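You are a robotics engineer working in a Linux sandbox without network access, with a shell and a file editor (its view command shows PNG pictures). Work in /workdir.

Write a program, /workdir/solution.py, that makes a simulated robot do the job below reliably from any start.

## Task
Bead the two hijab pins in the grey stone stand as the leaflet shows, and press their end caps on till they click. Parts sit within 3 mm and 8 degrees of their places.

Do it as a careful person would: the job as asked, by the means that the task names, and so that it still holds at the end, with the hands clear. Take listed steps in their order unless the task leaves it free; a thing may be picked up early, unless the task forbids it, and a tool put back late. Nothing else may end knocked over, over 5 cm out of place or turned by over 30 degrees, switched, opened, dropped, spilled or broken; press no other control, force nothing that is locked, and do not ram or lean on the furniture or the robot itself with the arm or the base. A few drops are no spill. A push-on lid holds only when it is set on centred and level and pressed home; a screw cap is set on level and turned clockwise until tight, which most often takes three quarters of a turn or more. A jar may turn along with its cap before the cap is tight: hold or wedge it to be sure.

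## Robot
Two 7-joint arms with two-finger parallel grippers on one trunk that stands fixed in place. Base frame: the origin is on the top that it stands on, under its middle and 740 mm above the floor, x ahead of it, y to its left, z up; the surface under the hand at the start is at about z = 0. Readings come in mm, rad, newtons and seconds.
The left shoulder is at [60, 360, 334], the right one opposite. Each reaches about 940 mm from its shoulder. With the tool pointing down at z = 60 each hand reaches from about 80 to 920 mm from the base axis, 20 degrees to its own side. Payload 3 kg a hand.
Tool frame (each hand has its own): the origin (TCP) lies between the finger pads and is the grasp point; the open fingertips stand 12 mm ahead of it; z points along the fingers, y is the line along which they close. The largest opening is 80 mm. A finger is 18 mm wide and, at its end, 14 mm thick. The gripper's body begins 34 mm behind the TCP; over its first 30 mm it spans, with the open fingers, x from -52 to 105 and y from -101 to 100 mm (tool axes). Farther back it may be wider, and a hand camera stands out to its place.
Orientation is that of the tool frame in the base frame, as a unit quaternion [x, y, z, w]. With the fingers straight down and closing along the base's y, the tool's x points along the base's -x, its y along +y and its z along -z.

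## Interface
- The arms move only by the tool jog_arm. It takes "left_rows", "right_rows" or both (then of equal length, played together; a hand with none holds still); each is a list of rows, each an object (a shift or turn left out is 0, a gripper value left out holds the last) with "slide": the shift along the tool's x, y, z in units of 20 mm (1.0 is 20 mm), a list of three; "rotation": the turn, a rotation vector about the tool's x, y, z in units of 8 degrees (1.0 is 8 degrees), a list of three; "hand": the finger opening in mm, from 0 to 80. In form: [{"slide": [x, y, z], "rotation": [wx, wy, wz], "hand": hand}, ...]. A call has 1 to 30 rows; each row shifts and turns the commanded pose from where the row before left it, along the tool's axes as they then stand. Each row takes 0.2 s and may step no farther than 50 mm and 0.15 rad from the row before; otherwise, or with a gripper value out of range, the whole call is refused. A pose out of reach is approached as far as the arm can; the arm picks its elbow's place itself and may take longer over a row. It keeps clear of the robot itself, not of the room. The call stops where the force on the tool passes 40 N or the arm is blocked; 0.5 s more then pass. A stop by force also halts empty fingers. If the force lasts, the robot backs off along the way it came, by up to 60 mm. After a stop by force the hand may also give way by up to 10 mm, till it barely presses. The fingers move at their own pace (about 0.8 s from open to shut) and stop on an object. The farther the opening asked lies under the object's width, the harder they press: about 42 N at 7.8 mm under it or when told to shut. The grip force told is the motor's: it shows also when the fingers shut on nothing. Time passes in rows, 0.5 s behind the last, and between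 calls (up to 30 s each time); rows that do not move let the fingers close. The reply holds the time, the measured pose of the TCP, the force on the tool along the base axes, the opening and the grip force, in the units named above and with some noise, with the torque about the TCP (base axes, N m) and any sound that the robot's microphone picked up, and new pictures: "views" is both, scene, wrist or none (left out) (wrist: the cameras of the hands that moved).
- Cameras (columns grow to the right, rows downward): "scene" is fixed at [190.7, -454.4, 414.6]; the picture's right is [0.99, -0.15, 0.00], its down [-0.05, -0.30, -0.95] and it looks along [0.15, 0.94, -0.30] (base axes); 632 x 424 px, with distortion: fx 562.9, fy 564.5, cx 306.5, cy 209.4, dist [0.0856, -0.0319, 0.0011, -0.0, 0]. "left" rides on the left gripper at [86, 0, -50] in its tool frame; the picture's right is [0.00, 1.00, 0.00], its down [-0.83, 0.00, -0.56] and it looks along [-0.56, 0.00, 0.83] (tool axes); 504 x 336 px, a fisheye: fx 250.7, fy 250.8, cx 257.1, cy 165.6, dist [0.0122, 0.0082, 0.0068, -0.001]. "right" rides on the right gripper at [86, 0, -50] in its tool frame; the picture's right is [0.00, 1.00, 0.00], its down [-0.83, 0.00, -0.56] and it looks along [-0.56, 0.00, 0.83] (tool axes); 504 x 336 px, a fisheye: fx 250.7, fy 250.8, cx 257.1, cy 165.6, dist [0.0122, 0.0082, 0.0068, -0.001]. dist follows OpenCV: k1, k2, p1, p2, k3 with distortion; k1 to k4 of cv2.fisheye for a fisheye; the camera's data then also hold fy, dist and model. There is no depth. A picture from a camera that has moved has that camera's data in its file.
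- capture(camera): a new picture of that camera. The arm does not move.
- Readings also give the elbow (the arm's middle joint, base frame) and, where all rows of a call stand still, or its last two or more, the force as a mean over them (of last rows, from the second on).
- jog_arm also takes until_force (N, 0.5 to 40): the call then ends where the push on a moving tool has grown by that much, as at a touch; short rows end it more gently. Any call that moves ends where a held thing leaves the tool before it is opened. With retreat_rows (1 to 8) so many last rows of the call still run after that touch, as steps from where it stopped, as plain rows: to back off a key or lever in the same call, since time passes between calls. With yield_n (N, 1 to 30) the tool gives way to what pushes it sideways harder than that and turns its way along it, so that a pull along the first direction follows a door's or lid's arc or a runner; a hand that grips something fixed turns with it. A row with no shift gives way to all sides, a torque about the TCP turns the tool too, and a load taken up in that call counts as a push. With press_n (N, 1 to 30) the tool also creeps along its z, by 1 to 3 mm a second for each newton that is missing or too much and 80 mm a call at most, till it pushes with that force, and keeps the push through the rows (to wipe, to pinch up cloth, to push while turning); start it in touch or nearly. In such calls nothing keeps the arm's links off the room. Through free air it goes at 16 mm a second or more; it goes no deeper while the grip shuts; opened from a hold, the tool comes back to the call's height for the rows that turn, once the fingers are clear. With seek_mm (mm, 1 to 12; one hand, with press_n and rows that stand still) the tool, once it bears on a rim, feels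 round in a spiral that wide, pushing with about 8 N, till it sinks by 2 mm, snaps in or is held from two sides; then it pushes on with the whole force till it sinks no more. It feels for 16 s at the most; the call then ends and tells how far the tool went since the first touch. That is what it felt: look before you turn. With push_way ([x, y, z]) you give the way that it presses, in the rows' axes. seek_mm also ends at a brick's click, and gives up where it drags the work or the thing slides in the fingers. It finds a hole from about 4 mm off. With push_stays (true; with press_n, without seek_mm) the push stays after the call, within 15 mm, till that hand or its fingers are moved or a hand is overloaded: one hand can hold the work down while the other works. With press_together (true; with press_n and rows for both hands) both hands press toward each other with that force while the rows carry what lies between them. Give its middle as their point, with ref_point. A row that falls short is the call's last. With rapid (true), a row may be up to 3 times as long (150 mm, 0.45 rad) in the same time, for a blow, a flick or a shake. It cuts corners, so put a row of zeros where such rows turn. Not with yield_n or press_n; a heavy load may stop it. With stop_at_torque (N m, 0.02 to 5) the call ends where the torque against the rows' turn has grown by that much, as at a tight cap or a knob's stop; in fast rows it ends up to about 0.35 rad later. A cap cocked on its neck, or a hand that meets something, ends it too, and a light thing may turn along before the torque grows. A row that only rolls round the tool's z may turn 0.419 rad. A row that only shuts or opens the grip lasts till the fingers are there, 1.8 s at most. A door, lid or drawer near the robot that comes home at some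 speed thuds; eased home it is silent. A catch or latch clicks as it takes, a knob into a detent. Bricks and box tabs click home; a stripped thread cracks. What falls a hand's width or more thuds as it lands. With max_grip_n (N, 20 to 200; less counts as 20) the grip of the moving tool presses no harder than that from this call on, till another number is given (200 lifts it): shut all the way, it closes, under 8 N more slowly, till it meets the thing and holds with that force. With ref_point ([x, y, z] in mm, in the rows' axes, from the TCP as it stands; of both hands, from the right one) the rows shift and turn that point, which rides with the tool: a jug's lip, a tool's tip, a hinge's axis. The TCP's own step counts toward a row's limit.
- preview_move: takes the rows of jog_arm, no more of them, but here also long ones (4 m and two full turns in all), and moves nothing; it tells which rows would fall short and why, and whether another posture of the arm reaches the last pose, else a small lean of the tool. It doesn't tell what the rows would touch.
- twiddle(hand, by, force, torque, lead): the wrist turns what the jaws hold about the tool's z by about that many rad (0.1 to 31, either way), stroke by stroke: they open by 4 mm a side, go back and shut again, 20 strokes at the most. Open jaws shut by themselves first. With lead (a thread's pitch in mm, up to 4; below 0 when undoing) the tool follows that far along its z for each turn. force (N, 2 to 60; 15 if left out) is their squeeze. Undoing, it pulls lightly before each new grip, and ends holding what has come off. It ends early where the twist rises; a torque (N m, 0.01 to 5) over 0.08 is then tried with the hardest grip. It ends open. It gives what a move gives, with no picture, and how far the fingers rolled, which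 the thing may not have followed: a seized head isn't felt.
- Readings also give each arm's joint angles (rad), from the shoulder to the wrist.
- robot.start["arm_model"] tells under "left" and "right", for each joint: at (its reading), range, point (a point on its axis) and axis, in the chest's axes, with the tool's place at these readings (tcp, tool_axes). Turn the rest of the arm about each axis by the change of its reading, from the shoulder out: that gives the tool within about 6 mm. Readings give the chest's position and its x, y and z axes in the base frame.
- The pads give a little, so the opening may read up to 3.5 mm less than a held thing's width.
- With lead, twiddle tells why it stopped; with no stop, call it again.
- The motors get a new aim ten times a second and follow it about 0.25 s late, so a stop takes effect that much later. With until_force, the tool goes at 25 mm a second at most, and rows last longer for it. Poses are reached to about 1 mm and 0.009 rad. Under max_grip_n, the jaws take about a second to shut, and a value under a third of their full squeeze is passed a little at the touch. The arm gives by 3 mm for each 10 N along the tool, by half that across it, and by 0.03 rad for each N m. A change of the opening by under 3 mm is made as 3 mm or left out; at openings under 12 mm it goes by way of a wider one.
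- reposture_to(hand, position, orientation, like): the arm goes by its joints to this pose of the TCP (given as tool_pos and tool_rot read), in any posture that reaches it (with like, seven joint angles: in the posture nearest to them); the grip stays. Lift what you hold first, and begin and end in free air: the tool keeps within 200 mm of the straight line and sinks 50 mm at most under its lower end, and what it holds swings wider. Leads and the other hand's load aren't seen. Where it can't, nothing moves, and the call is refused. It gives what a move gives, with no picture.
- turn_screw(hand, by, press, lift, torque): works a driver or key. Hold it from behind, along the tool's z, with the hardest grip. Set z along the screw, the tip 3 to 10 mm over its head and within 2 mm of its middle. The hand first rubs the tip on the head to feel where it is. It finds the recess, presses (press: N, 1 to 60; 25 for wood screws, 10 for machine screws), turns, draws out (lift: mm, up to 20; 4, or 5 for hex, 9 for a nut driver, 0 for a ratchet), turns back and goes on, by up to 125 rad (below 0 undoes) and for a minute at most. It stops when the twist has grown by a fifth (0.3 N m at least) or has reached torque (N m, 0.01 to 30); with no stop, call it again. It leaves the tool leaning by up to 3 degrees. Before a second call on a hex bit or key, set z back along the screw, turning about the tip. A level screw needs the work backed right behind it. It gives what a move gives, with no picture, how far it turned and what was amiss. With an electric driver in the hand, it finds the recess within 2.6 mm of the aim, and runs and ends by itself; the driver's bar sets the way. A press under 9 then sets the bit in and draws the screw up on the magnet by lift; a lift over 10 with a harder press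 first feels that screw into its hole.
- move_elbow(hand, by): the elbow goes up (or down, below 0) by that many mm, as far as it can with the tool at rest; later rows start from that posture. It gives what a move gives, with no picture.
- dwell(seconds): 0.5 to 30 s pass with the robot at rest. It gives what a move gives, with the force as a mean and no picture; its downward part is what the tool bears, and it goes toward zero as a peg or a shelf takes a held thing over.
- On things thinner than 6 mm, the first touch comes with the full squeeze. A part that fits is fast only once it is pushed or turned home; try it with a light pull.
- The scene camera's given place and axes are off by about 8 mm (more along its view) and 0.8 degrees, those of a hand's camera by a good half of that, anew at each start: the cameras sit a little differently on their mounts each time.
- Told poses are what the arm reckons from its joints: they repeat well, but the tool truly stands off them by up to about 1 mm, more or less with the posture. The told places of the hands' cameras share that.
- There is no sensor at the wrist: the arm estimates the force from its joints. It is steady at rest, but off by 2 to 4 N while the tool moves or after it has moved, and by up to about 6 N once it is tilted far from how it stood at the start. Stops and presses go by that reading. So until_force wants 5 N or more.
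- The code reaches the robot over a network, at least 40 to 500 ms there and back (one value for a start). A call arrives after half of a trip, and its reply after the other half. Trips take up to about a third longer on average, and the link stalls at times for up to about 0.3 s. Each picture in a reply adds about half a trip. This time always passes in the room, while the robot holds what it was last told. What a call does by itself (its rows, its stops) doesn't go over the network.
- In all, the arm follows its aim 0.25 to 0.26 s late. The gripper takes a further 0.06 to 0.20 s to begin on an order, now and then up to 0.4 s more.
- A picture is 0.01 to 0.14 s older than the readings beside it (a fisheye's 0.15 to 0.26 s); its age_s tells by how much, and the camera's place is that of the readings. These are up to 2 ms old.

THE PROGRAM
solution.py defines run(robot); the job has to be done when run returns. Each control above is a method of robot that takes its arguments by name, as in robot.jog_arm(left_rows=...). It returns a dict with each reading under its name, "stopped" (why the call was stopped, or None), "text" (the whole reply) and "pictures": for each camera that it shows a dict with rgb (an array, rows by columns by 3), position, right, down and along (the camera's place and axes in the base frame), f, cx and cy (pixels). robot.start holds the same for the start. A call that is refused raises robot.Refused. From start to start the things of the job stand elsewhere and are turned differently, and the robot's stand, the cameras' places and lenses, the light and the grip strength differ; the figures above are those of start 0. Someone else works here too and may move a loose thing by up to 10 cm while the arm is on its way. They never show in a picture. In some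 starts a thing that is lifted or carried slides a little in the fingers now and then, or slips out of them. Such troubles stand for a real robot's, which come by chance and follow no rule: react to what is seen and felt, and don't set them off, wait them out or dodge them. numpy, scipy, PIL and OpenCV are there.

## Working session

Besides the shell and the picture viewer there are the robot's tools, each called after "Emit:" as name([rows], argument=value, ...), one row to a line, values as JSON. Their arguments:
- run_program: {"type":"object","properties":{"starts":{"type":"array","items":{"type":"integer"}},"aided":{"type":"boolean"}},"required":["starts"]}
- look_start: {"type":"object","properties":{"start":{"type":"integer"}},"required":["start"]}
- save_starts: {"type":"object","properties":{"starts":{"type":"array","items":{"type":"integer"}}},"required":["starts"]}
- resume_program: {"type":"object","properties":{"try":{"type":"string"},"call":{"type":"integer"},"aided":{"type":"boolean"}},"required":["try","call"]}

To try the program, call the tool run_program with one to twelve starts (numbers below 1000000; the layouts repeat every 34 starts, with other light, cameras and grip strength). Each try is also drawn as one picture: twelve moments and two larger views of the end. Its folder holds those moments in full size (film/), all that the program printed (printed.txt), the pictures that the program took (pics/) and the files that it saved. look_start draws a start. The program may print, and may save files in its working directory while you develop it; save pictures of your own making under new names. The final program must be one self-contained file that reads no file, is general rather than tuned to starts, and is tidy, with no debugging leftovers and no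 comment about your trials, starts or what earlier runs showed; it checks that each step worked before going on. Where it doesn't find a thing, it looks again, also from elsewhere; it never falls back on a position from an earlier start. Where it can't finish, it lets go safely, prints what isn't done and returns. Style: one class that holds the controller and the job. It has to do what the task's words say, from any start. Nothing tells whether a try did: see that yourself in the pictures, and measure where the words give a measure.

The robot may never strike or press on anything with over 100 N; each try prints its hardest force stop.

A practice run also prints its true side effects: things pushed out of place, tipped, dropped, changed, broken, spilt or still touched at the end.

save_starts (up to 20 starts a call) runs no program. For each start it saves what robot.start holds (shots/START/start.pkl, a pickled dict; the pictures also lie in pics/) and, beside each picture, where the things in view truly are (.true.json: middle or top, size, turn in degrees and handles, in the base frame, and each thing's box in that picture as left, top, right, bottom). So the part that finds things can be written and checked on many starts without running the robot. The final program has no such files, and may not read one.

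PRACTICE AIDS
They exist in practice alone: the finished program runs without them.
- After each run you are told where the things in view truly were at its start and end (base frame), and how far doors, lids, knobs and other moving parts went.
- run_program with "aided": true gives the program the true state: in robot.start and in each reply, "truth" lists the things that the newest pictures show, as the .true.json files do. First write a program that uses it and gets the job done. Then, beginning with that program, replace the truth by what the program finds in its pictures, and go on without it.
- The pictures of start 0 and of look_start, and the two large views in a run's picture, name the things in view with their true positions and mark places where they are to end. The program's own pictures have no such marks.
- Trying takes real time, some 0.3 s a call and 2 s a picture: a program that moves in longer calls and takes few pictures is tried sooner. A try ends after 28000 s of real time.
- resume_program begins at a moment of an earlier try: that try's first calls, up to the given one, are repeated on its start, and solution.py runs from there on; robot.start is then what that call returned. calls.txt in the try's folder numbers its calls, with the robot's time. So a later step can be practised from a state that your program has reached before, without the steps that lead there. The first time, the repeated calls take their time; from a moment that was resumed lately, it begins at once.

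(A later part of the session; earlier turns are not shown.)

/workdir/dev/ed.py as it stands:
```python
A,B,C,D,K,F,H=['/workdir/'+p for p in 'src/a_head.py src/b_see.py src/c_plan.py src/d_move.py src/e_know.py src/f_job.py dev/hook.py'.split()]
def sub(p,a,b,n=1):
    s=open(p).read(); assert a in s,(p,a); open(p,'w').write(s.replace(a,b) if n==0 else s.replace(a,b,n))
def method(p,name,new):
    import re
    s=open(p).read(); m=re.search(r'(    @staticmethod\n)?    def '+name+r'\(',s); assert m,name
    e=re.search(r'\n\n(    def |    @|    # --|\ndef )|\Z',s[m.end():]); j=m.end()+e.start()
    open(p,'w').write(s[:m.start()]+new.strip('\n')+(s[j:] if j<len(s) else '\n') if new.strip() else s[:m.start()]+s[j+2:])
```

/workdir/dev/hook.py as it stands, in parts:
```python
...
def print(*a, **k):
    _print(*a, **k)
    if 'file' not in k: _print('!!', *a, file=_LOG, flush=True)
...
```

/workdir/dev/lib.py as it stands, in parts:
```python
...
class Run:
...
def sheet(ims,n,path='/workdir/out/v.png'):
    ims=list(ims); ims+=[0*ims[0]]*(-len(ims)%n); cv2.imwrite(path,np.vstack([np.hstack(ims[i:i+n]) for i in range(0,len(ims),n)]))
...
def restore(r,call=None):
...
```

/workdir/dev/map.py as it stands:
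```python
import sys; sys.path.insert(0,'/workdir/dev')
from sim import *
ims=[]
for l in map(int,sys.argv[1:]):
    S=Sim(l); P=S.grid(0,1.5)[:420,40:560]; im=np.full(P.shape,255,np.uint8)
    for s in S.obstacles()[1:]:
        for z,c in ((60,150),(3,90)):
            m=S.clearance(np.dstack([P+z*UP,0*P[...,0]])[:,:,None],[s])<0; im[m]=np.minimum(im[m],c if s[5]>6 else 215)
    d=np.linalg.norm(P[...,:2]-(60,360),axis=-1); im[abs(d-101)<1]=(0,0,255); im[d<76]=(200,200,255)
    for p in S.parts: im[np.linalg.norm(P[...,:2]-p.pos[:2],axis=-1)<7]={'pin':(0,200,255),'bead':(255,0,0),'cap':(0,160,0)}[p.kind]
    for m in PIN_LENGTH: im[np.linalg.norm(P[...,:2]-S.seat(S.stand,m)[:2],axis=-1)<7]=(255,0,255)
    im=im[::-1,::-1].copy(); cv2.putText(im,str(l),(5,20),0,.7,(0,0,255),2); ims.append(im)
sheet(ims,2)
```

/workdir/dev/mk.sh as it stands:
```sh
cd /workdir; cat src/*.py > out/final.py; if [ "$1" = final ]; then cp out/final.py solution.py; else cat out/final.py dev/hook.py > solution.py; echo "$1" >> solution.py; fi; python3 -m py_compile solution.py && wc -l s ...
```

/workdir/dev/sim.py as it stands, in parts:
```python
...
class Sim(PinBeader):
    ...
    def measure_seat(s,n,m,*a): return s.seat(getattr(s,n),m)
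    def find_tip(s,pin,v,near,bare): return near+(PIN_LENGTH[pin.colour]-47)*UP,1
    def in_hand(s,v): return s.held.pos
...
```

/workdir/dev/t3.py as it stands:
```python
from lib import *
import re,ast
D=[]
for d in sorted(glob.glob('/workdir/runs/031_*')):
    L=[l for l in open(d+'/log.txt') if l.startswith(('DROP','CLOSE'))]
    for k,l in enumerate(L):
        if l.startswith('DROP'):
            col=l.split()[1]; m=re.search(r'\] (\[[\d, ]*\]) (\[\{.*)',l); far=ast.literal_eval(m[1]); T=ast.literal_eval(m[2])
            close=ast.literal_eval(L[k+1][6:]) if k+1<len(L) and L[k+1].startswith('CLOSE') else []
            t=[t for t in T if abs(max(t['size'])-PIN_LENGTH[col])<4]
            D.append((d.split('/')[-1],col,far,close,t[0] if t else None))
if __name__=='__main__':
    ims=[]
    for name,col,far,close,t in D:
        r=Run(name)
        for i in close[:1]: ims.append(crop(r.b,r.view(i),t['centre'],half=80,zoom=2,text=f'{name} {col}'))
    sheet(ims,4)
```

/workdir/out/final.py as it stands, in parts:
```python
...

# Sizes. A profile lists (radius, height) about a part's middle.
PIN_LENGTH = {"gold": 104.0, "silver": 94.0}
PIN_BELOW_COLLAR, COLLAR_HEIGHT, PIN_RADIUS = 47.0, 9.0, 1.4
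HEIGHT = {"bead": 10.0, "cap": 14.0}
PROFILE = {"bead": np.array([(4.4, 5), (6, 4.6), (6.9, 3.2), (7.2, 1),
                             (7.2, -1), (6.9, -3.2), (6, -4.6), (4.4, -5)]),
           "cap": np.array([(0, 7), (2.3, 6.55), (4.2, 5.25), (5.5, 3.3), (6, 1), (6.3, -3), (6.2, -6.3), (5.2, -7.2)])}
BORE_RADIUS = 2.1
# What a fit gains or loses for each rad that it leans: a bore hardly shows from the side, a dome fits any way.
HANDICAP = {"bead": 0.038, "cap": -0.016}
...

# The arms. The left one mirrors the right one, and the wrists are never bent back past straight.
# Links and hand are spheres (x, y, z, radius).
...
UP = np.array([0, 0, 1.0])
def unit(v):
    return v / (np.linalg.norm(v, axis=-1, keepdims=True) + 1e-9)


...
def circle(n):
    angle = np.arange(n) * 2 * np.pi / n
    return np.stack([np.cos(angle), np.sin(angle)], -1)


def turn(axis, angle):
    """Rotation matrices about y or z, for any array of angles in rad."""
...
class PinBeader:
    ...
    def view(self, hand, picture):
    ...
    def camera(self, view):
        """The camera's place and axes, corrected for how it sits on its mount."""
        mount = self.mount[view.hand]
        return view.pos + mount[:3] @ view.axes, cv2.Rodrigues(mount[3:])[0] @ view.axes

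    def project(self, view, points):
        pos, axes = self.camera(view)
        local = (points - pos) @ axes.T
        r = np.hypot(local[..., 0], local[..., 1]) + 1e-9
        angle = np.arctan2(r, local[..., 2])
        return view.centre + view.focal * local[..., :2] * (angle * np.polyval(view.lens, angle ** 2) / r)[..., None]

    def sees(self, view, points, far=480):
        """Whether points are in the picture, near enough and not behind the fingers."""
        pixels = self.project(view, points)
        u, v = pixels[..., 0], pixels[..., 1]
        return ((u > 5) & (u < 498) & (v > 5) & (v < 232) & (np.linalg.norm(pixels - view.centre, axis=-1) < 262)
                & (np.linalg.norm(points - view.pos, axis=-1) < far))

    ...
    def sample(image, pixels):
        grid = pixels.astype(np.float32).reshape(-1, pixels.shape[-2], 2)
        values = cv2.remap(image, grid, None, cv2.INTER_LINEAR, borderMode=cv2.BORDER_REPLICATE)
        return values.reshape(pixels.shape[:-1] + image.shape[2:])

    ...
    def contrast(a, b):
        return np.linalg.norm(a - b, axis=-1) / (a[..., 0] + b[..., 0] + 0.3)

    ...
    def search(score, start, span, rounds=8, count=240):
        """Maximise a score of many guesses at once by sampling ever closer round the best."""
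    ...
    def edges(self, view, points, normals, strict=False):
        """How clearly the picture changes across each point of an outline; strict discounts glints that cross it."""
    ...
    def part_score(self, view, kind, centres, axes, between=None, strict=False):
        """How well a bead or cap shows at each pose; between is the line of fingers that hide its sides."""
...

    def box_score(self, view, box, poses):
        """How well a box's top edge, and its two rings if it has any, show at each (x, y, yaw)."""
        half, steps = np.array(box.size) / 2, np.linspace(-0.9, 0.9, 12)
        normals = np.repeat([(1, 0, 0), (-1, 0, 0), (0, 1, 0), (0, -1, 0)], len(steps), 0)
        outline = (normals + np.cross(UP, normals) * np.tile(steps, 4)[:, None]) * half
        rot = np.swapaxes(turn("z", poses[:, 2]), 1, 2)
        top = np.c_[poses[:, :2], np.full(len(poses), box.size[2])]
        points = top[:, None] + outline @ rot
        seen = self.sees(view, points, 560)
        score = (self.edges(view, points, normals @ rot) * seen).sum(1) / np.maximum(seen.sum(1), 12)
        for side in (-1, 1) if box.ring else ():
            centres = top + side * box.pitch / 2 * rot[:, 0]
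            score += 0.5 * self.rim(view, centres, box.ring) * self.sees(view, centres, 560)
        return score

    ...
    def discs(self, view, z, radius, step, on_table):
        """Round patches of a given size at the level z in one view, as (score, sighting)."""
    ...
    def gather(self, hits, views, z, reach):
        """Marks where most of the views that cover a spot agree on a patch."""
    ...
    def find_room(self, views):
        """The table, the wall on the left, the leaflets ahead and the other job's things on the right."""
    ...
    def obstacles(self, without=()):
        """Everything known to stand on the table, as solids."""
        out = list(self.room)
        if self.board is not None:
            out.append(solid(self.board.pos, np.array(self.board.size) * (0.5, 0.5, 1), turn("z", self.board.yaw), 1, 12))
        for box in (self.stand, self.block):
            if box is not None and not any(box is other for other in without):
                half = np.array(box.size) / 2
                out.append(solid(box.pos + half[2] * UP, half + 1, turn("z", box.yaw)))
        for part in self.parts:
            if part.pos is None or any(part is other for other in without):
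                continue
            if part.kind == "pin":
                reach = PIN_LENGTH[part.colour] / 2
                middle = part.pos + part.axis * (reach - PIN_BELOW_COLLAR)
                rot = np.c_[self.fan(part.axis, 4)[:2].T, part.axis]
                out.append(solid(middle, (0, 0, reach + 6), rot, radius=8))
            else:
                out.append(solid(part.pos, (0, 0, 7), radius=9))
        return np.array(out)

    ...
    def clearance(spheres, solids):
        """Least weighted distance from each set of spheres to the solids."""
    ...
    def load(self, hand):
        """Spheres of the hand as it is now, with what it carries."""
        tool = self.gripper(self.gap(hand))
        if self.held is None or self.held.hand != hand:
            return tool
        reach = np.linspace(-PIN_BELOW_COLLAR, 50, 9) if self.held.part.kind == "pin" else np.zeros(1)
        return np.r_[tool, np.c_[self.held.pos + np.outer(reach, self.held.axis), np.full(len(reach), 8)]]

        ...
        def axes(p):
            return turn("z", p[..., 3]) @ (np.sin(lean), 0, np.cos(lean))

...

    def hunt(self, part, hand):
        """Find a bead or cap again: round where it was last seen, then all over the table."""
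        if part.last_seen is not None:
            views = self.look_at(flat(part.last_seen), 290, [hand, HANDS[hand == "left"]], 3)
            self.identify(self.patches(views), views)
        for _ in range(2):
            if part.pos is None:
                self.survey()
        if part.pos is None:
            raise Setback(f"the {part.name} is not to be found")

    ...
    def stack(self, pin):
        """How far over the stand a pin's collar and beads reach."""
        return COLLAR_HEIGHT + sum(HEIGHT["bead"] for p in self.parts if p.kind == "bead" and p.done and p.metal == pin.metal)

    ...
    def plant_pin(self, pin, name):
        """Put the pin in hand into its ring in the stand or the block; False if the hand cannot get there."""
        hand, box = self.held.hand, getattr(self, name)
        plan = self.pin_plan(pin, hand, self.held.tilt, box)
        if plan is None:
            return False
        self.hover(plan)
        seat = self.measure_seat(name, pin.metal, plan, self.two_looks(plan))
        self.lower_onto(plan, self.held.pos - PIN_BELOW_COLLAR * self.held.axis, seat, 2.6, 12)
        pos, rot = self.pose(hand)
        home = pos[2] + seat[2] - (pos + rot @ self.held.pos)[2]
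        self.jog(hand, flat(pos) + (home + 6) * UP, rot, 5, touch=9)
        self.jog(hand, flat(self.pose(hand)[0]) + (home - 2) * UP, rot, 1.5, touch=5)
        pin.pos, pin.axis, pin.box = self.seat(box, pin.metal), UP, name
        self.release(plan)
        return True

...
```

View /workdir/out/v.png

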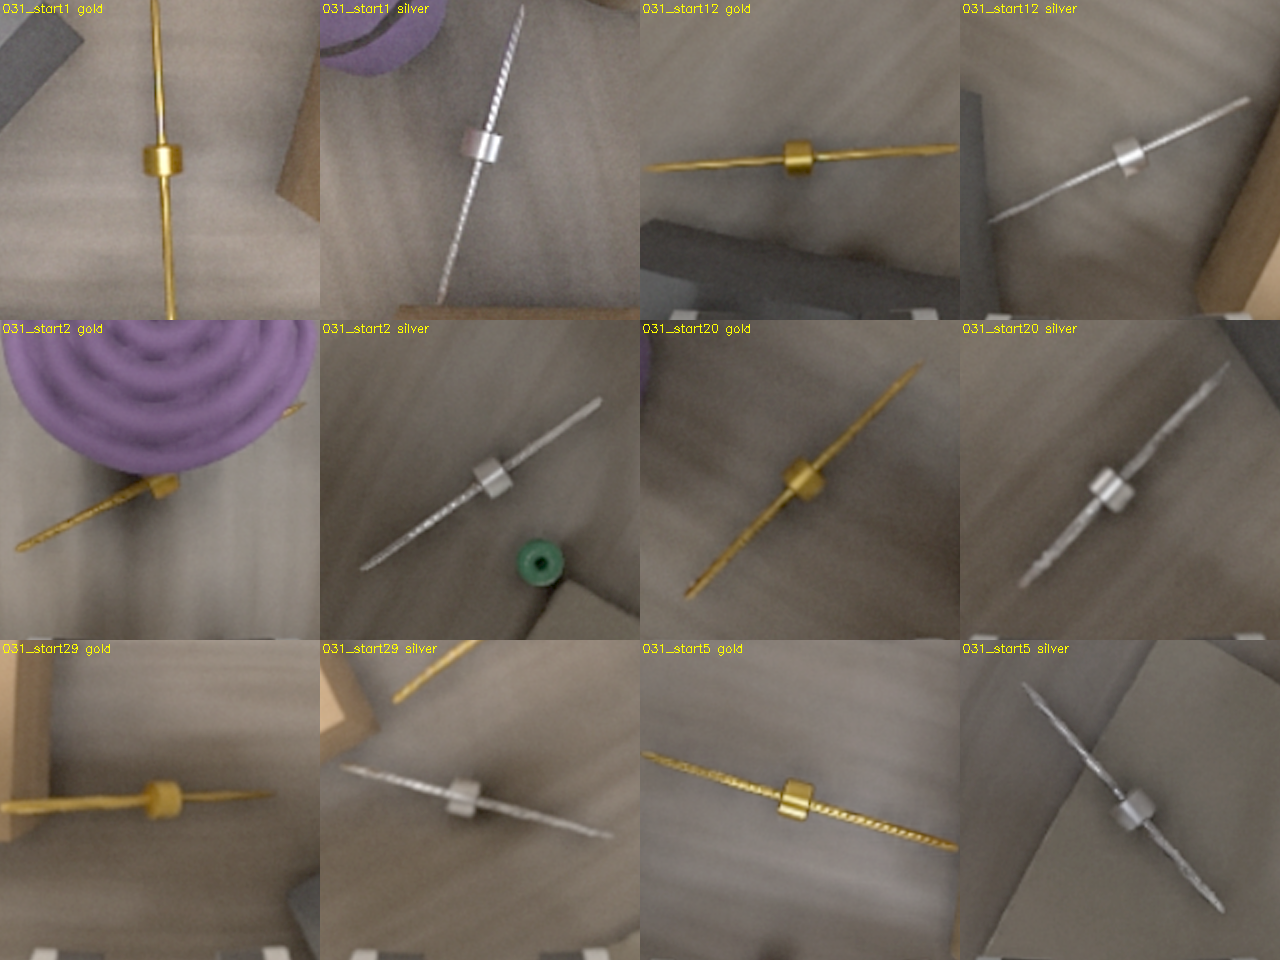

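```bash
cd /workdir/dev; cat > t4.py <<'E'
from t3 import *
def pin_score(self, view, pin, feet, axes):
    top = PIN_LENGTH[pin.colour] - PIN_BELOW_COLLAR
    sight = unit(feet - self.camera(view)[0])
    side = unit(np.cross(sight, axes))[:, None]
    over = np.cross(side, sight[:, None])
    facing=(sight*axes).sum(1)[:,None,None]
    w=np.cross(side,axes[:,None]); w=w*np.sign((w*over).sum(-1,keepdims=True)+1e-9)
    def line(ts,r):
        P=feet[:,None]+np.array(ts)[:,None]*axes[:,None]
        return np.mean([self.edges(view,P+s*r*side,s*side+0*P).mean(1) for s in (1,-1)],0)
    ph=np.radians([25,55,125,155])[:,None]
    ends=np.mean([self.edges(view,feet[:,None]+t*axes[:,None]+5.5*(np.cos(ph)*side+s*np.sin(ph)*w),unit(abs(facing)*np.cos(ph)*side+s*np.sin(ph)*over)).mean(1) for t,s in ((0,-1),(9,1))],0)
    return line(np.r_[np.linspace(-40,-3,10),np.linspace(12,top-1,10)],1.3)+.4*line([2,4.5,7],5.5)+.4*ends
if __name__=='__main__':
  rows=[]
  for name,col,far,close,t in D:
    r=Run(name); b=r.b; pin=b.pins[col]; V=[r.view(i) for i in close]
    ax=lambda p:np.stack([np.cos(p[...,3])*np.cos(p[...,4]),np.sin(p[...,3])*np.cos(p[...,4]),np.sin(p[...,4])],-1)
    sc=lambda p:sum(pin_score(b,v,pin,p[:,:3]-4.5*ax(p),ax(p)) for v in V)/len(V)
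    c=np.array(t['centre']); G=np.array([[*c,y,e] for y in np.radians(np.arange(0,360,3)) for e in ([0] if t['tilt']>80 else [.52,-.52])]); g=G[sc(G).argmax()]
    res=[b.search(sc,np.r_[g[:3],g[3]+k*np.pi,g[4]*(1-2*k)],(4,4,2,.1,.05),10) for k in (0,1)]
    p,s=max(res,key=lambda x:x[1]); print(name,col,t['centre'],p[:3],np.degrees(p[3:]),[round(x[1],3) for x in res])
    for v in V[:1]:
        a=ax(p); side=unit(np.cross(p[:3]-b.camera(v)[0],a)); T,S=np.meshgrid(np.arange(-60,60,.1),np.arange(-4.5,4.5,.1))
        im=b.sample(v.raw.astype(np.float32),b.project(v,p[:3]+T[...,None]*a+S[...,None]*side))[...,::-1]; im=(255*(im/255)**.6).astype(np.uint8)
        for x in range(0,1200,50): im[:6,x]=(0,0,255)
        rows.append(im)
  cv2.imwrite('/workdir/out/v.png',np.vstack(rows))
E
OMP_NUM_THREADS=1 python3 t4.py
```

```text
031_start1 gold [253.0, 164.0, 6.0] [253.02 163.57   4.46] [183.52   1.63] [0.875, 0.868]
031_start1 silver [286.0, 6.0, 6.0] [284.2    2.03   6.69] [419.09   1.17] [0.681, 0.684]
031_start12 gold [228.0, 469.0, 6.0] [227.03 468.95   4.07] [48.08 -1.98] [0.955, 0.953]
031_start12 silver [331.0, 381.0, 6.0] [334.13 378.75   5.58] [324.7   -0.78] [0.807, 0.819]
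031_start2 gold [356.0, 31.0, 6.0] [355.91  30.05   6.63] [206.68  -0.93] [0.591, 0.575]
031_start2 silver [390.0, 412.0, 6.0] [392.51 415.18   7.1 ] [65.83 -1.81] [0.846, 0.824]
031_start20 gold [354.0, 82.0, 6.0] [352.96  82.74   5.94] [344.07  -0.68] [0.898, 0.905]
031_start20 silver [270.0, 274.0, 6.0] [270.03 270.41   6.21] [270.79   0.83] [0.875, 0.881]
031_start29 gold [307.0, 269.0, 27.0] [306.69 269.61  26.63] [269.83  31.56] [0.818, 0.815]
031_start29 silver [354.0, 241.0, 6.0] [350.66 236.92   5.9 ] [225.14  -2.85] [0.81, 0.797]
031_start5 gold [323.0, 248.0, 6.0] [322.48 249.65   3.98] [267.79  -0.89] [0.979, 0.97]
031_start5 silver [445.0, 343.0, 11.0] [449.57 342.76  10.7 ] [340.92   0.41] [0.797, 0.785]
```

View /workdir/out/v.png

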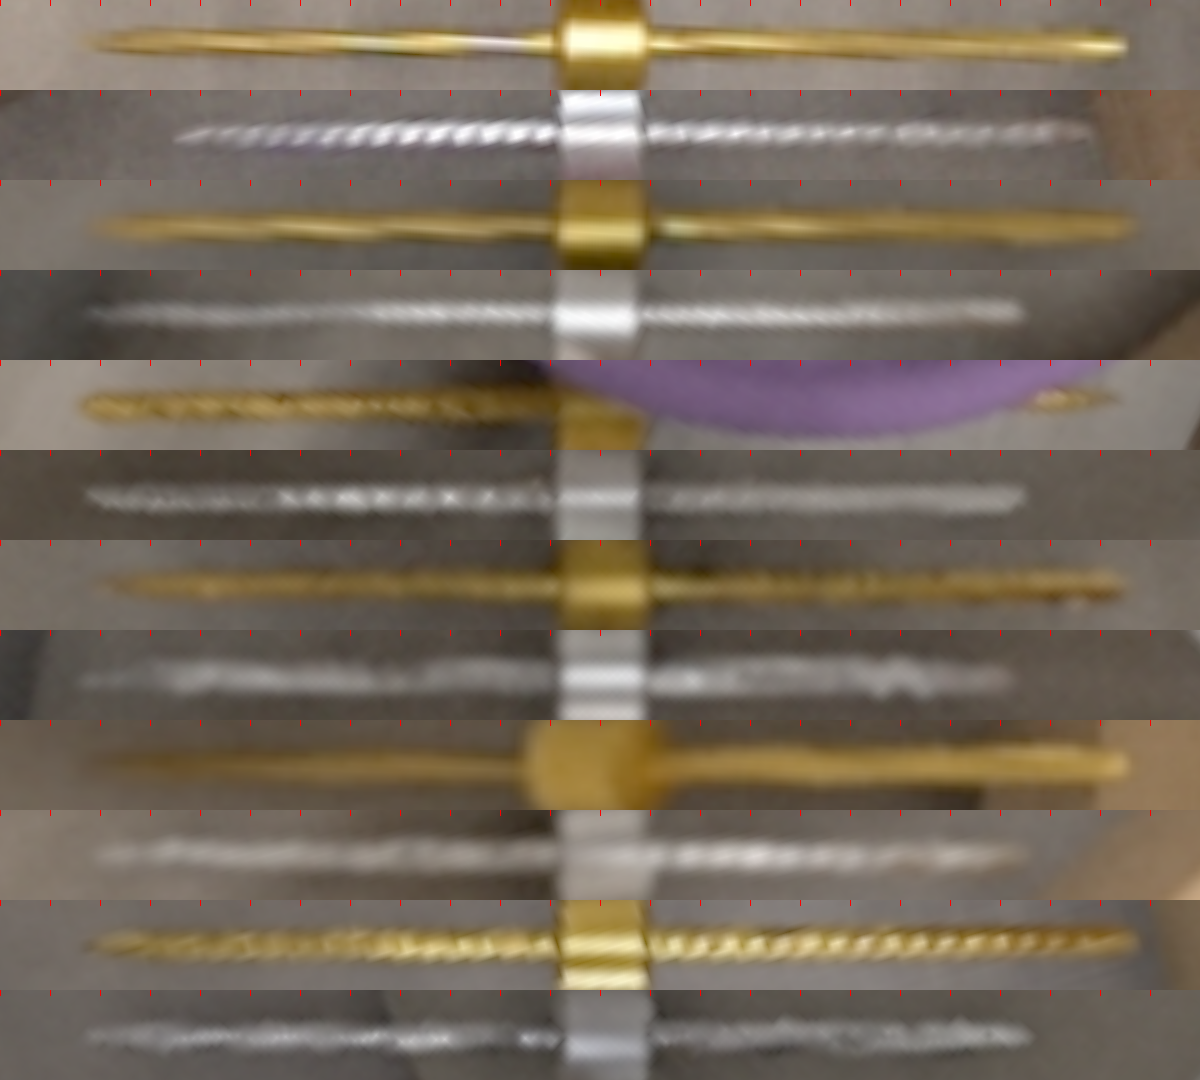

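```bash
cd /workdir; cp -r src out/src_ctx6a; cd dev; cat > e1.py <<'E'
from ed import *
sub(A,'''PROFILE = {"bead": np.array([(4.4, 5), (6, 4.6), (6.9, 3.2), (7.2, 1),
                             (7.2, -1), (6.9, -3.2), (6, -4.6), (4.4, -5)]),
           "cap": np.array([(0, 7), (2.3, 6.55), (4.2, 5.25), (5.5, 3.3), (6, 1), (6.3, -3), (6.2, -6.3), (5.2, -7.2)])}
''','''PROFILE = {
    "bead": np.array([(4.4, 5), (6, 4.6), (6.9, 3.2), (7.2, 1), (7.2, -1), (6.9, -3.2), (6, -4.6), (4.4, -5)]),
    "cap": np.array([(0, 7), (2.3, 6.55), (4.2, 5.25), (5.5, 3.3), (6, 1), (6.3, -3), (6.2, -6.3), (5.2, -7.2)]),
    "collar": np.array([(2.8, 4.7), (4.9, 4), (5.6, 2), (5.6, -2), (4.9, -4), (2.8, -4.7)])}
''')
sub(A,'''PIN_LENGTH = {"gold": 104.0, "silver": 94.0}
PIN_BELOW_COLLAR, COLLAR_HEIGHT, PIN_RADIUS = 47.0, 9.0, 1.4
''','''PIN_TIP, PIN_POINT = {"gold": 57.0, "silver": 47.0}, -47.0
COLLAR_HEIGHT, PIN_RADIUS = 9.0, 1.3
''')
sub(A,"# Sizes. A profile lists (radius, height) about a part's middle.","# Sizes. A pin's place is the foot of its collar, between its blunt tip and its point.\n# A profile lists (radius, height) about a part's middle.")
for p in (B,C,D,K,F):
    s=open(p).read()
    s=s.replace('PIN_LENGTH[pin.colour] - PIN_BELOW_COLLAR','PIN_TIP[pin.colour]').replace('(PIN_TIP[pin.colour])','PIN_TIP[pin.colour]').replace('in PIN_LENGTH','in PIN_TIP').replace('-PIN_BELOW_COLLAR','PIN_POINT').replace('- PIN_BELOW_COLLAR *','+ PIN_POINT *')
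    open(p,'w').write(s)
sub(C,'''                reach = PIN_LENGTH[part.colour] / 2
                middle = part.pos + part.axis * (reach - PIN_BELOW_COLLAR)
''','''                reach = (PIN_TIP[part.colour] - PIN_POINT) / 2
                middle = part.pos + part.axis * (reach + PIN_POINT)
''')
sub(B,'''    def box_score(self''','''    def shaft_score(self, view, feet, axes, heights):
        """How clearly a thin rod shows at given heights along each of a pin's poses."""
        side = unit(np.cross(feet - self.camera(view)[0], axes))[:, None]
        points = feet[:, None] + np.reshape(heights, (-1, 1)) * axes[:, None]
        pixels = self.project(view, points)
        step = self.project(view, points + PIN_RADIUS * side) - pixels
        left, middle, right = (self.sample(view.img, pixels + k * (step + 1.3 * unit(step))) for k in (-1, 0, 1))
        ridge = np.maximum(self.contrast(middle, (left + right) / 2) - 0.25 * self.contrast(left, right), 0)
        return np.where(self.sees(view, points), np.sqrt(ridge), 0.18).mean(1)

    def pin_score(self, view, pin, feet, axes):
        """How well a free pin shows at each pose; its ends count most, since they tell which way round it is."""
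        tip = PIN_TIP[pin.colour]
        shaft = self.shaft_score(view, feet, axes, np.r_[np.linspace(PIN_POINT + 4, -3, 12), np.linspace(12, tip - 3, 12)])
        ends = self.shaft_score(view, feet, axes, (PIN_POINT + 3, PIN_POINT + 5, tip - 2.5, tip - 1.5))
        beyond = self.shaft_score(view, feet, axes, (PIN_POINT - 2, PIN_POINT - 0.5, tip + 2, tip + 4))
        collar = self.part_score(view, "collar", feet + COLLAR_HEIGHT / 2 * axes, axes)
        return 0.5 * (shaft + collar) + 0.2 * (ends - beyond)

    def box_score(self''')
sub(K,'''    def hunt(self''','''    def fit_pin(self, pin, views, collar, axis, reach):
        """The best fit of a free pin, either way round, near a place for its collar and a direction."""
        def axes(p):
            return turn("z", p[..., 3]) @ turn("y", p[..., 4]) @ UP

        def score(p):
            feet = p[:, :3] - COLLAR_HEIGHT / 2 * axes(p)
            return sum(self.pin_score(view, pin, feet, axes(p)) for view in views) / len(views)

        starts = [np.r_[collar, np.arctan2(a[1], a[0]), np.arccos(a[2])] for a in (axis, -axis)]
        fits = [self.search(score, start, (reach, reach, reach, reach / 40, reach / 30), 10) for start in starts]
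        (other, doubt), (best, clarity) = sorted(fits, key=lambda fit: fit[1])
        return SimpleNamespace(pos=best[:3] - COLLAR_HEIGHT / 2 * axes(best), axis=axes(best), clarity=clarity, margin=clarity - doubt)

    def find_pin(self, pin, views):
        """Look for a pin that lies or leans somewhere."""
        hits = [hit for view in views for hit in self.discs(view, 20, 6, 1.4, False)]
        ways = np.concatenate([np.c_[np.cos(lift) * circle(120), np.full(120, np.sin(lift))] for lift in (0, 0.25, 0.5, 0.8)])
        guesses = []
        for mark in (mark for z in range(6, 62, 5) for mark in self.gather(hits, views, z, 5)):
            near = sorted((v for v, _ in mark.sightings), key=lambda v: np.linalg.norm(v.pos - mark.pos))[:3]
            if self.clearance(np.r_[mark.pos, 0][None], np.array(self.room)) > 0:
                collars = np.tile(mark.pos, (len(ways), 1))
                arms = [sum(self.shaft_score(view, collars, ways, side * np.linspace(8, 40, 9)) for view in near) / len(near) for side in (1, -1)]
                score = np.minimum(*arms)
                guesses.append((score.max(), near, mark.pos, ways[score.argmax()]))
        guesses.sort(key=lambda guess: -guess[0])
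        return guesses, [self.fit_pin(pin, *guess[1:], 4) for guess in guesses[:4]]

    def hunt(self''')
E
python3 e1.py; cd ..; sh dev/mk.sh; grep -n "PIN_LENGTH\|PIN_BELOW" src/*.py; sed -i 's/PIN_LENGTH\[col\]/(47+PIN_TIP[col])/' dev/t3.py; sed -i 's/(PIN_LENGTH\[pin.colour\]-47)/PIN_TIP[pin.colour]/; s/in PIN_LENGTH/in PIN_TIP/' dev/sim.py dev/map.py; sed -i 's/PIN_LENGTH\[pin.colour\]/47-PIN_TIP[pin.colour]/; s/-47-PIN/-47-PIN/' dev/droppin.py
cat > dev/t5.py <<'E'
from t3 import *
import time
D.append(('032_start139','silver',[26,27,28],[25],dict(centre=[235,324,58],tilt=90)))
for name,col,far,close,t in D:
    r=Run(name); b=restore(r); b.mount=r.mount; pin=b.pins[col]; t0=time.time()
    G,F=b.find_pin(pin,[r.view(i) for i in far]); c=np.array(t['centre'])
    mid=lambda f:f.pos+f.axis*(PIN_TIP[col]-47)/2
    print(name,col,c,len(G),round(time.time()-t0,1),' '.join(f'[{g[0]:.2f} {np.linalg.norm(mid(f)-c):.0f} {f.clarity:.2f} {f.margin:.3f}]' for g,f in zip(G,F)),'false',[round(g[0],2) for g in G if np.linalg.norm(g[2]-c)>25][:2])
    f=max(F,key=lambda f:f.clarity); g=b.fit_pin(pin,[r.view(i) for i in close],f.pos+4.5*f.axis,f.axis,4)
    print('      close',mid(g)-c,g.axis,f'{g.clarity:.2f} {g.margin:.3f} same {f.axis@g.axis:.2f}')
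E
cd dev; OMP_NUM_THREADS=1 python3 t5.py
```

```text
1693 solution.py
031_start1 gold [253. 164.   6.] 104 4.0 [0.41 242 0.37 0.004] [0.39 238 0.36 0.004] [0.38 256 0.38 0.004] [0.36 245 0.36 0.003] false [np.float32(0.41), np.float32(0.39)]
      close [-224.33  128.7    26.57] [-0.54  0.44 -0.72] 0.19 0.000 same 1.00
031_start1 silver [286.   6.   6.] 34 3.6 [0.37 363 0.38 0.007] [0.36 364 0.38 0.005] [0.34 352 0.36 0.000] [0.31 340 0.36 0.004] false [np.float32(0.37), np.float32(0.36)]
      close [-247.1   272.14   -7.41] [ 0.52 -0.4   0.76] 0.36 0.003 same -0.99
031_start12 gold [228. 469.   6.] 41 3.7 [0.28 142 0.27 0.005] [0.27 142 0.27 0.000] [0.24 126 0.25 0.002] [0.24 128 0.26 0.001] false [np.float32(0.28), np.float32(0.27)]
      close [ -96.62 -106.19   -7.26] [-0.39 -0.56 -0.73] 0.31 0.000 same 0.98
031_start12 silver [331. 381.   6.] 5 3.1 [0.25 214 0.28 0.002] [0.24 219 0.28 0.000] [0.23 218 0.28 0.002] [0.16 206 0.21 0.009] false [np.float32(0.25), np.float32(0.24)]
      close [-213.6   -65.58  -13.39] [0.46 0.28 0.84] 0.18 0.000 same -0.99
031_start2 gold [356.  31.   6.] 63 3.4 [0.45 310 0.54 0.003] [0.41 335 0.45 0.003] [0.40 336 0.45 0.001] [0.39 311 0.53 0.002] false [np.float32(0.45), np.float32(0.41)]
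      close [-306.42  -37.88   57.36] [0.46 0.2  0.86] 0.15 0.000 same 0.97
031_start2 silver [390. 412.   6.] 4 3.2 [0.33 254 0.31 0.002] [0.32 258 0.31 0.001] [0.20 277 0.24 0.005] [0.18 283 0.24 0.011] false [np.float32(0.33), np.float32(0.32)]
      close [-254.5   -54.41    7.61] [-0.62 -0.04 -0.78] 0.24 0.000 same 0.99
031_start20 gold [354.  82.   6.] 20 3.3 [0.18 389 0.33 0.033] [0.18 367 0.31 0.002] [0.18 384 0.30 0.005] [0.18 399 0.31 0.000] false [np.float32(0.18), np.float32(0.18)]
      close [-382.82  103.08   22.33] [ 0.27 -0.62  0.73] 0.22 0.007 same 0.84
031_start20 silver [270. 274.   6.] 48 3.5 [0.21 181 0.23 0.002] [0.19 182 0.23 0.001] [0.19 153 0.23 0.007] [0.17 196 0.24 0.005] false [np.float32(0.21), np.float32(0.19)]
      close [-201.77   -2.58  -12.85] [0.76 0.18 0.63] 0.16 0.001 same 0.98
031_start29 gold [307. 269.  27.] 28 3.4 [0.21 210 0.25 0.001] [0.21 296 0.23 0.000] [0.21 294 0.22 0.001] [0.20 301 0.23 0.000] false [np.float32(0.21), np.float32(0.21)]
      close [-205.66   25.82  -26.97] [-0.77 -0.56 -0.29] 0.19 0.001 same -0.99
031_start29 silver [354. 241.   6.] 9 3.0 [0.20 234 0.25 0.015] [0.19 219 0.23 0.008] [0.19 237 0.23 0.003] [0.18 240 0.23 0.004] false [np.float32(0.2), np.float32(0.19)]
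      close [-231.24   53.02   19.83] [ 0.34 -0.49  0.8 ] 0.20 0.000 same 1.00
031_start5 gold [323. 248.   6.] 16 3.0 [0.31 217 0.28 0.001] [0.31 211 0.28 0.001] [0.30 208 0.28 0.002] [0.30 205 0.28 0.003] false [np.float32(0.31), np.float32(0.31)]
      close [-183.05  100.66    9.9 ] [ 0.41 -0.53  0.74] 0.19 0.000 same -0.99
031_start5 silver [445. 343.  11.] 0 1.6  false []Traceback (most recent call last):
  File "/workdir/dev/t5.py", line 9, in <module>
    f=max(F,key=lambda f:f.clarity); g=b.fit_pin(pin,[r.view(i) for i in close],f.pos+4.5*f.axis,f.axis,4)
ValueError: max() iterable argument is empty
```

```bash
cd /workdir/dev; sed -i 's/b.mount=r.mount; /b.mount=r.mount; b.gain=r.gain; b.find_room([r.view(i) for i in range(10)]); /; s/round(g\[0\],2)/round(float(g[0]),2)/' t5.py; OMP_NUM_THREADS=1 python3 t5.py
```

```text
031_start1 gold [253. 164.   6.] 268 5.5 [0.48 1 0.54 0.013] [0.47 3 0.54 0.011] [0.45 17 0.49 0.021] [0.44 22 0.47 0.013] false [0.45, 0.44]
      close [-0.21 -0.69  0.52] [-1.   -0.06 -0.01] 0.59 0.016 same 1.00
031_start1 silver [286.   6.   6.] 250 4.8 [0.48 155 0.50 0.006] [0.48 154 0.47 0.000] [0.48 155 0.50 0.011] [0.48 154 0.48 0.003] false [0.48, 0.48]
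      close [-23.25 153.71  25.22] [-0.39  0.1  -0.92] 0.19 0.001 same -0.98
031_start12 gold [228. 469.   6.] 133 3.7 [0.42 1 0.54 0.013] [0.40 1 0.54 0.014] [0.33 6 0.47 0.017] [0.33 3 0.43 0.005] false [0.27, 0.26]
      close [-0.56  0.44  0.24] [ 0.67  0.75 -0.03] 0.65 0.003 same 1.00
031_start12 silver [331. 381.   6.] 309 5.8 [0.42 1 0.51 0.083] [0.39 135 0.48 0.010] [0.39 135 0.48 0.013] [0.37 1 0.51 0.083] false [0.39, 0.39]
      close [-0.3   0.52  0.8 ] [ 0.82 -0.58 -0.03] 0.58 0.121 same 1.00
031_start2 gold [356.  31.   6.] 228 4.4 [0.47 289 0.46 0.001] [0.43 298 0.43 0.002] [0.39 3 0.47 0.001] [0.38 4 0.46 0.005] false [0.47, 0.43]
      close [-0.09  1.08 -8.05] [-0.54  0.03  0.84] 0.23 0.003 same 0.99
031_start2 silver [390. 412.   6.] 167 4.2 [0.39 1 0.45 0.063] [0.36 2 0.45 0.063] [0.33 220 0.40 0.023] [0.33 155 0.27 0.004] false [0.33, 0.33]
      close [ 0.49 -1.24  2.65] [0.41 0.91 0.01] 0.59 0.092 same 1.00
031_start20 gold [354.  82.   6.] 220 5.3 [0.34 2 0.47 0.014] [0.29 2 0.47 0.014] [0.29 22 0.26 0.006] [0.27 22 0.26 0.004] false [0.26, 0.25]
      close [-0.54  0.53  0.36] [ 0.96 -0.28  0.01] 0.62 0.015 same 1.00
031_start20 silver [270. 274.   6.] 243 4.5 [0.32 4 0.35 0.028] [0.32 23 0.38 0.000] [0.32 3 0.42 0.092] [0.32 282 0.48 0.002] false [0.32, 0.32]
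      close [100.34 263.6    6.15] [ 0.16  0.52 -0.84] 0.24 0.001 same -0.99
031_start29 gold [307. 269.  27.] 270 4.6 [0.42 25 0.39 0.001] [0.42 26 0.39 0.005] [0.41 27 0.38 0.001] [0.40 31 0.38 0.001] false [0.42, 0.41]
      close [  0.76 -15.49  17.82] [-0.05 -0.5  -0.86] 0.23 0.008 same 1.00
031_start29 silver [354. 241.   6.] 240 5.3 [0.36 3 0.37 0.026] [0.35 3 0.37 0.026] [0.33 3 0.36 0.026] [0.30 62 0.44 0.001] false [0.3, 0.29]
      close [-47.84  39.11   0.75] [-0.12  0.99  0.  ] 0.56 0.005 same 1.00
031_start5 gold [323. 248.   6.] 385 5.6 [0.62 218 0.45 0.001] [0.62 223 0.46 0.000] [0.55 237 0.45 0.003] [0.53 233 0.45 0.002] false [0.62, 0.62]
      close [ -45.06 -218.07   57.01] [-0.06  0.66  0.75] 0.15 0.000 same -0.99
031_start5 silver [445. 343.  11.] 270 4.6 [0.40 19 0.39 0.014] [0.40 24 0.39 0.005] [0.38 14 0.38 0.007] [0.36 147 0.28 0.004] false [0.4, 0.38]
      close [3.06 1.27 8.28] [ 0.68 -0.26 -0.69] 0.39 0.045 same 0.95
032_start139 silver [235 324  58] 220 4.4 [0.40 4 0.38 0.008] [0.40 41 0.37 0.003] [0.40 43 0.37 0.002] [0.39 60 0.37 0.001] false [0.4, 0.4]
      close [ 0.86  0.56 -7.81] [0.98 0.12 0.15] 0.58 0.072 same 0.99
```

```bash
cd /workdir/dev; cat > e2.py <<'E'
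from ed import *
method(B,'shaft_score','''
    def shaft_score(self, view, pin, feet, axes, heights):
        """How clearly a thin rod of a pin's metal shows at given heights along each of its poses."""
        side = unit(np.cross(feet - self.camera(view)[0], axes))[:, None]
        points = feet[:, None] + np.reshape(heights, (-1, 1)) * axes[:, None]
        pixels = self.project(view, points)
        step = self.project(view, points + PIN_RADIUS * side) - pixels
        left, middle, right = (self.sample(view.img, pixels + k * (step + 1.3 * unit(step))) @ SHEEN[pin.colour] for k in (-1, 0, 1))
        ridge = (middle - np.maximum(left, right)) / (self.sample(view.img, pixels)[..., 0] + 0.3)
        return np.where(self.sees(view, points), np.tanh(ridge / 0.08), 0.3).mean(1)
''')
method(B,'pin_score','''
    def pin_score(self, view, pin, feet, axes):
        """How well a free pin shows at each pose; its ends count most, since they tell which way round it is."""
        tip = PIN_TIP[pin.colour]
        shaft, ends, beyond = (self.shaft_score(view, pin, feet, axes, heights) for heights in (
            np.r_[np.linspace(PIN_POINT + 4, -3, 12), np.linspace(12, tip - 3, 12)],
            (PIN_POINT + 3, PIN_POINT + 5, tip - 2.5, tip - 1.5), (PIN_POINT - 2, PIN_POINT - 0.5, tip + 2, tip + 4)))
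        return 0.5 * shaft + 0.2 * (ends - beyond) + self.part_score(view, "collar", feet + COLLAR_HEIGHT / 2 * axes, axes, strict=True)
''')
sub(A,'''# The arms.''','''SHEEN = {"gold": np.array([0.2, 0.2, 1]), "silver": np.array([1, 0, -0.6])}

# The arms.''')
sub(A,'''0.32)}

SHEEN''','''0.32)}
# The way in which a pin's thin shaft differs from what is behind it.
SHEEN''')
method(K,'find_pin','''
    def find_pin(self, pin, views):
        """Look for a pin that lies or leans somewhere."""
        hits = [hit for view in views for hit in self.discs(view, 20, 6, 1.4, False)]
        ways = np.concatenate([np.c_[np.cos(lift) * circle(120), np.full(120, np.sin(lift))] for lift in (0, 0.25, 0.5, 0.8)])
        guesses = []
        for mark in (mark for z in range(6, 62, 5) for mark in self.gather(hits, views, z, 5)):
            near = sorted((v for v in views if self.sees(v, mark.pos)), key=lambda v: np.linalg.norm(v.pos - mark.pos))[:3]
            if near and self.clearance(np.r_[mark.pos, 0][None], np.array(self.room)) > 0:
                collars = np.tile(mark.pos, (len(ways), 1))
                score = np.min([np.mean([self.shaft_score(view, pin, collars, ways, side * np.linspace(8, 40, 9)) for view in near], 0) for side in (1, -1)], 0)
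                guesses.append((score.max(), near, mark.pos, ways[score.argmax()]))
        guesses.sort(key=lambda guess: -guess[0])
        return guesses, [self.fit_pin(pin, *guess[1:], 4) for guess in guesses[:4]]
''')
E
python3 e2.py; sh mk.sh; OMP_NUM_THREADS=1 python3 t5.py
```

```text
1693 solution.py
031_start1 gold [253. 164.   6.] 268 6.0 [1.00 3 1.14 0.047] [1.00 3 1.15 0.051] [0.97 4 1.14 0.045] [0.75 20 0.54 0.027] false [0.57, 0.57]
      close [ 0.67 -0.71  1.55] [ 1.    0.07 -0.07] 1.15 0.020 same -1.00
031_start1 silver [286.   6.   6.] 250 5.4 [0.71 1 0.57 0.031] [0.60 11 0.54 0.008] [0.58 3 0.85 0.111] [0.24 155 0.39 0.001] false [0.24, 0.23]
      close [ 0.22 -0.12  0.92] [-0.5  -0.86  0.13] 0.97 0.146 same 0.99
031_start12 gold [228. 469.   6.] 133 4.4 [0.51 245 0.81 0.014] [0.46 4 0.78 0.018] [0.45 246 0.81 0.015] [0.44 4 0.78 0.018] false [0.51, 0.45]
      close [237.02  78.29   1.57] [ 0.87  0.08 -0.48] 0.70 0.001 same -0.97
031_start12 silver [331. 381.   6.] 309 6.1 [0.79 1 1.11 0.308] [0.70 3 0.83 0.082] [0.51 2 1.10 0.298] [0.46 185 1.08 0.037] false [0.46, 0.44]
      close [-0.72  0.5   0.82] [ 0.81 -0.58 -0.06] 1.24 0.268 same 1.00
031_start2 gold [356.  31.   6.] 228 4.7 [0.96 10 0.95 0.009] [0.96 10 0.93 0.005] [0.96 2 0.96 0.018] [0.94 2 0.96 0.053] false [0.78, 0.7]
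      close [-0.02 -1.03  0.95] [0.89 0.46 0.03] 0.57 0.027 same 1.00
031_start2 silver [390. 412.   6.] 167 4.6 [0.98 4 1.02 0.232] [0.94 4 1.02 0.220] [0.78 185 0.57 0.004] [0.76 184 0.55 0.004] false [0.78, 0.76]
      close [ 0.4  -1.27  2.34] [ 0.4   0.92 -0.01] 1.13 0.176 same 1.00
031_start20 gold [354.  82.   6.] 220 5.4 [0.91 2 1.06 0.001] [0.71 2 1.06 0.000] [0.52 19 0.48 0.009] [0.31 20 0.48 0.000] false [0.23, 0.19]
      close [-0.46  0.6   0.67] [ 0.96 -0.26 -0.  ] 1.18 0.002 same -1.00
031_start20 silver [270. 274.   6.] 243 5.2 [0.73 2 0.91 0.289] [0.68 2 0.63 0.080] [0.55 4 0.96 0.116] [0.33 4 0.96 0.132] false [0.15, 0.14]
      close [ 0.07  0.73 -0.39] [ 0.   -1.    0.05] 1.20 0.128 same 1.00
031_start29 gold [307. 269.  27.] 270 5.4 [0.87 9 0.87 0.015] [0.86 20 0.57 0.011] [0.86 6 0.93 0.019] [0.84 23 0.53 0.009] false [0.84, 0.8]
      close [ 0.39  1.24 -0.17] [0.21 0.63 0.75] 0.36 0.026 same -0.99
031_start29 silver [354. 241.   6.] 240 5.4 [0.91 276 1.02 0.003] [0.86 276 1.02 0.002] [0.84 7 0.93 0.181] [0.82 7 0.93 0.210] false [0.91, 0.86]
      close [155.93 229.65  -0.11] [-0.23 -0.55  0.8 ] 0.28 0.001 same 0.99
031_start5 gold [323. 248.   6.] 385 6.9 [1.00 2 1.18 0.028] [0.99 4 1.19 0.033] [0.92 8 1.18 0.040] [0.69 10 0.67 0.027] false [0.64, 0.63]
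      close [0.18 0.88 0.8 ] [-0.04 -1.    0.01] 1.24 0.016 same 1.00
031_start5 silver [445. 343.  11.] 270 5.7 [0.58 2 0.74 0.228] [0.48 4 0.91 0.306] [0.47 3 0.58 0.062] [0.41 17 0.45 0.006] false [0.33, 0.26]
      close [0.52 1.25 1.47] [ 0.95 -0.32 -0.03] 1.17 0.239 same 1.00
032_start139 silver [235 324  58] 220 6.4 [0.66 4 0.58 0.050] [0.59 4 0.58 0.083] [0.48 44 0.40 0.016] [0.47 45 0.40 0.049] false [0.48, 0.47]
      close [-3.54 -0.13  3.8 ] [0.98 0.13 0.16] 0.83 0.150 same -1.00
```

```bash
cd /workdir/dev; cat > t6.py <<'E'
from t3 import *
ims=[]
for k in (2,9):
    name,col,far,close,t=D[k]
    r=Run(name); b=restore(r); b.mount=r.mount; b.gain=r.gain; b.find_room([r.view(i) for i in range(10)]); pin=b.pins[col]
    V=[r.view(i) for i in far]; G,F=b.find_pin(pin,V); f=F[0]; print(f,[b.sees(v,f.pos) for v in V])
    for v in V:
        im=(255*(v.raw[...,::-1]/255)**.6).astype(np.uint8).copy()
        for u in b.project(v,f.pos+np.array([-47,0,50])[:,None]*f.axis): cv2.circle(im,tuple(u.round().astype(int).tolist()),5,(0,0,255))
        cv2.circle(im,tuple(b.project(v,np.array(t['centre'])).round().astype(int).tolist()),9,(0,255,0))
        ims.append(im)
sheet(ims,3)
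E
OMP_NUM_THREADS=1 python3 t6.py
```

```text
namespace(pos=array([464.63, 546.66,   7.38]), axis=array([-0.74, -0.11,  0.67]), clarity=0.8146670065181989, margin=0.013823199477621895) [np.False_, np.True_, np.True_]
namespace(pos=array([509.74, 468.97,   4.43]), axis=array([-0.39, -0.54,  0.74]), clarity=1.022586956055786, margin=0.0032138261660534795) [np.True_, np.False_, np.True_]
```

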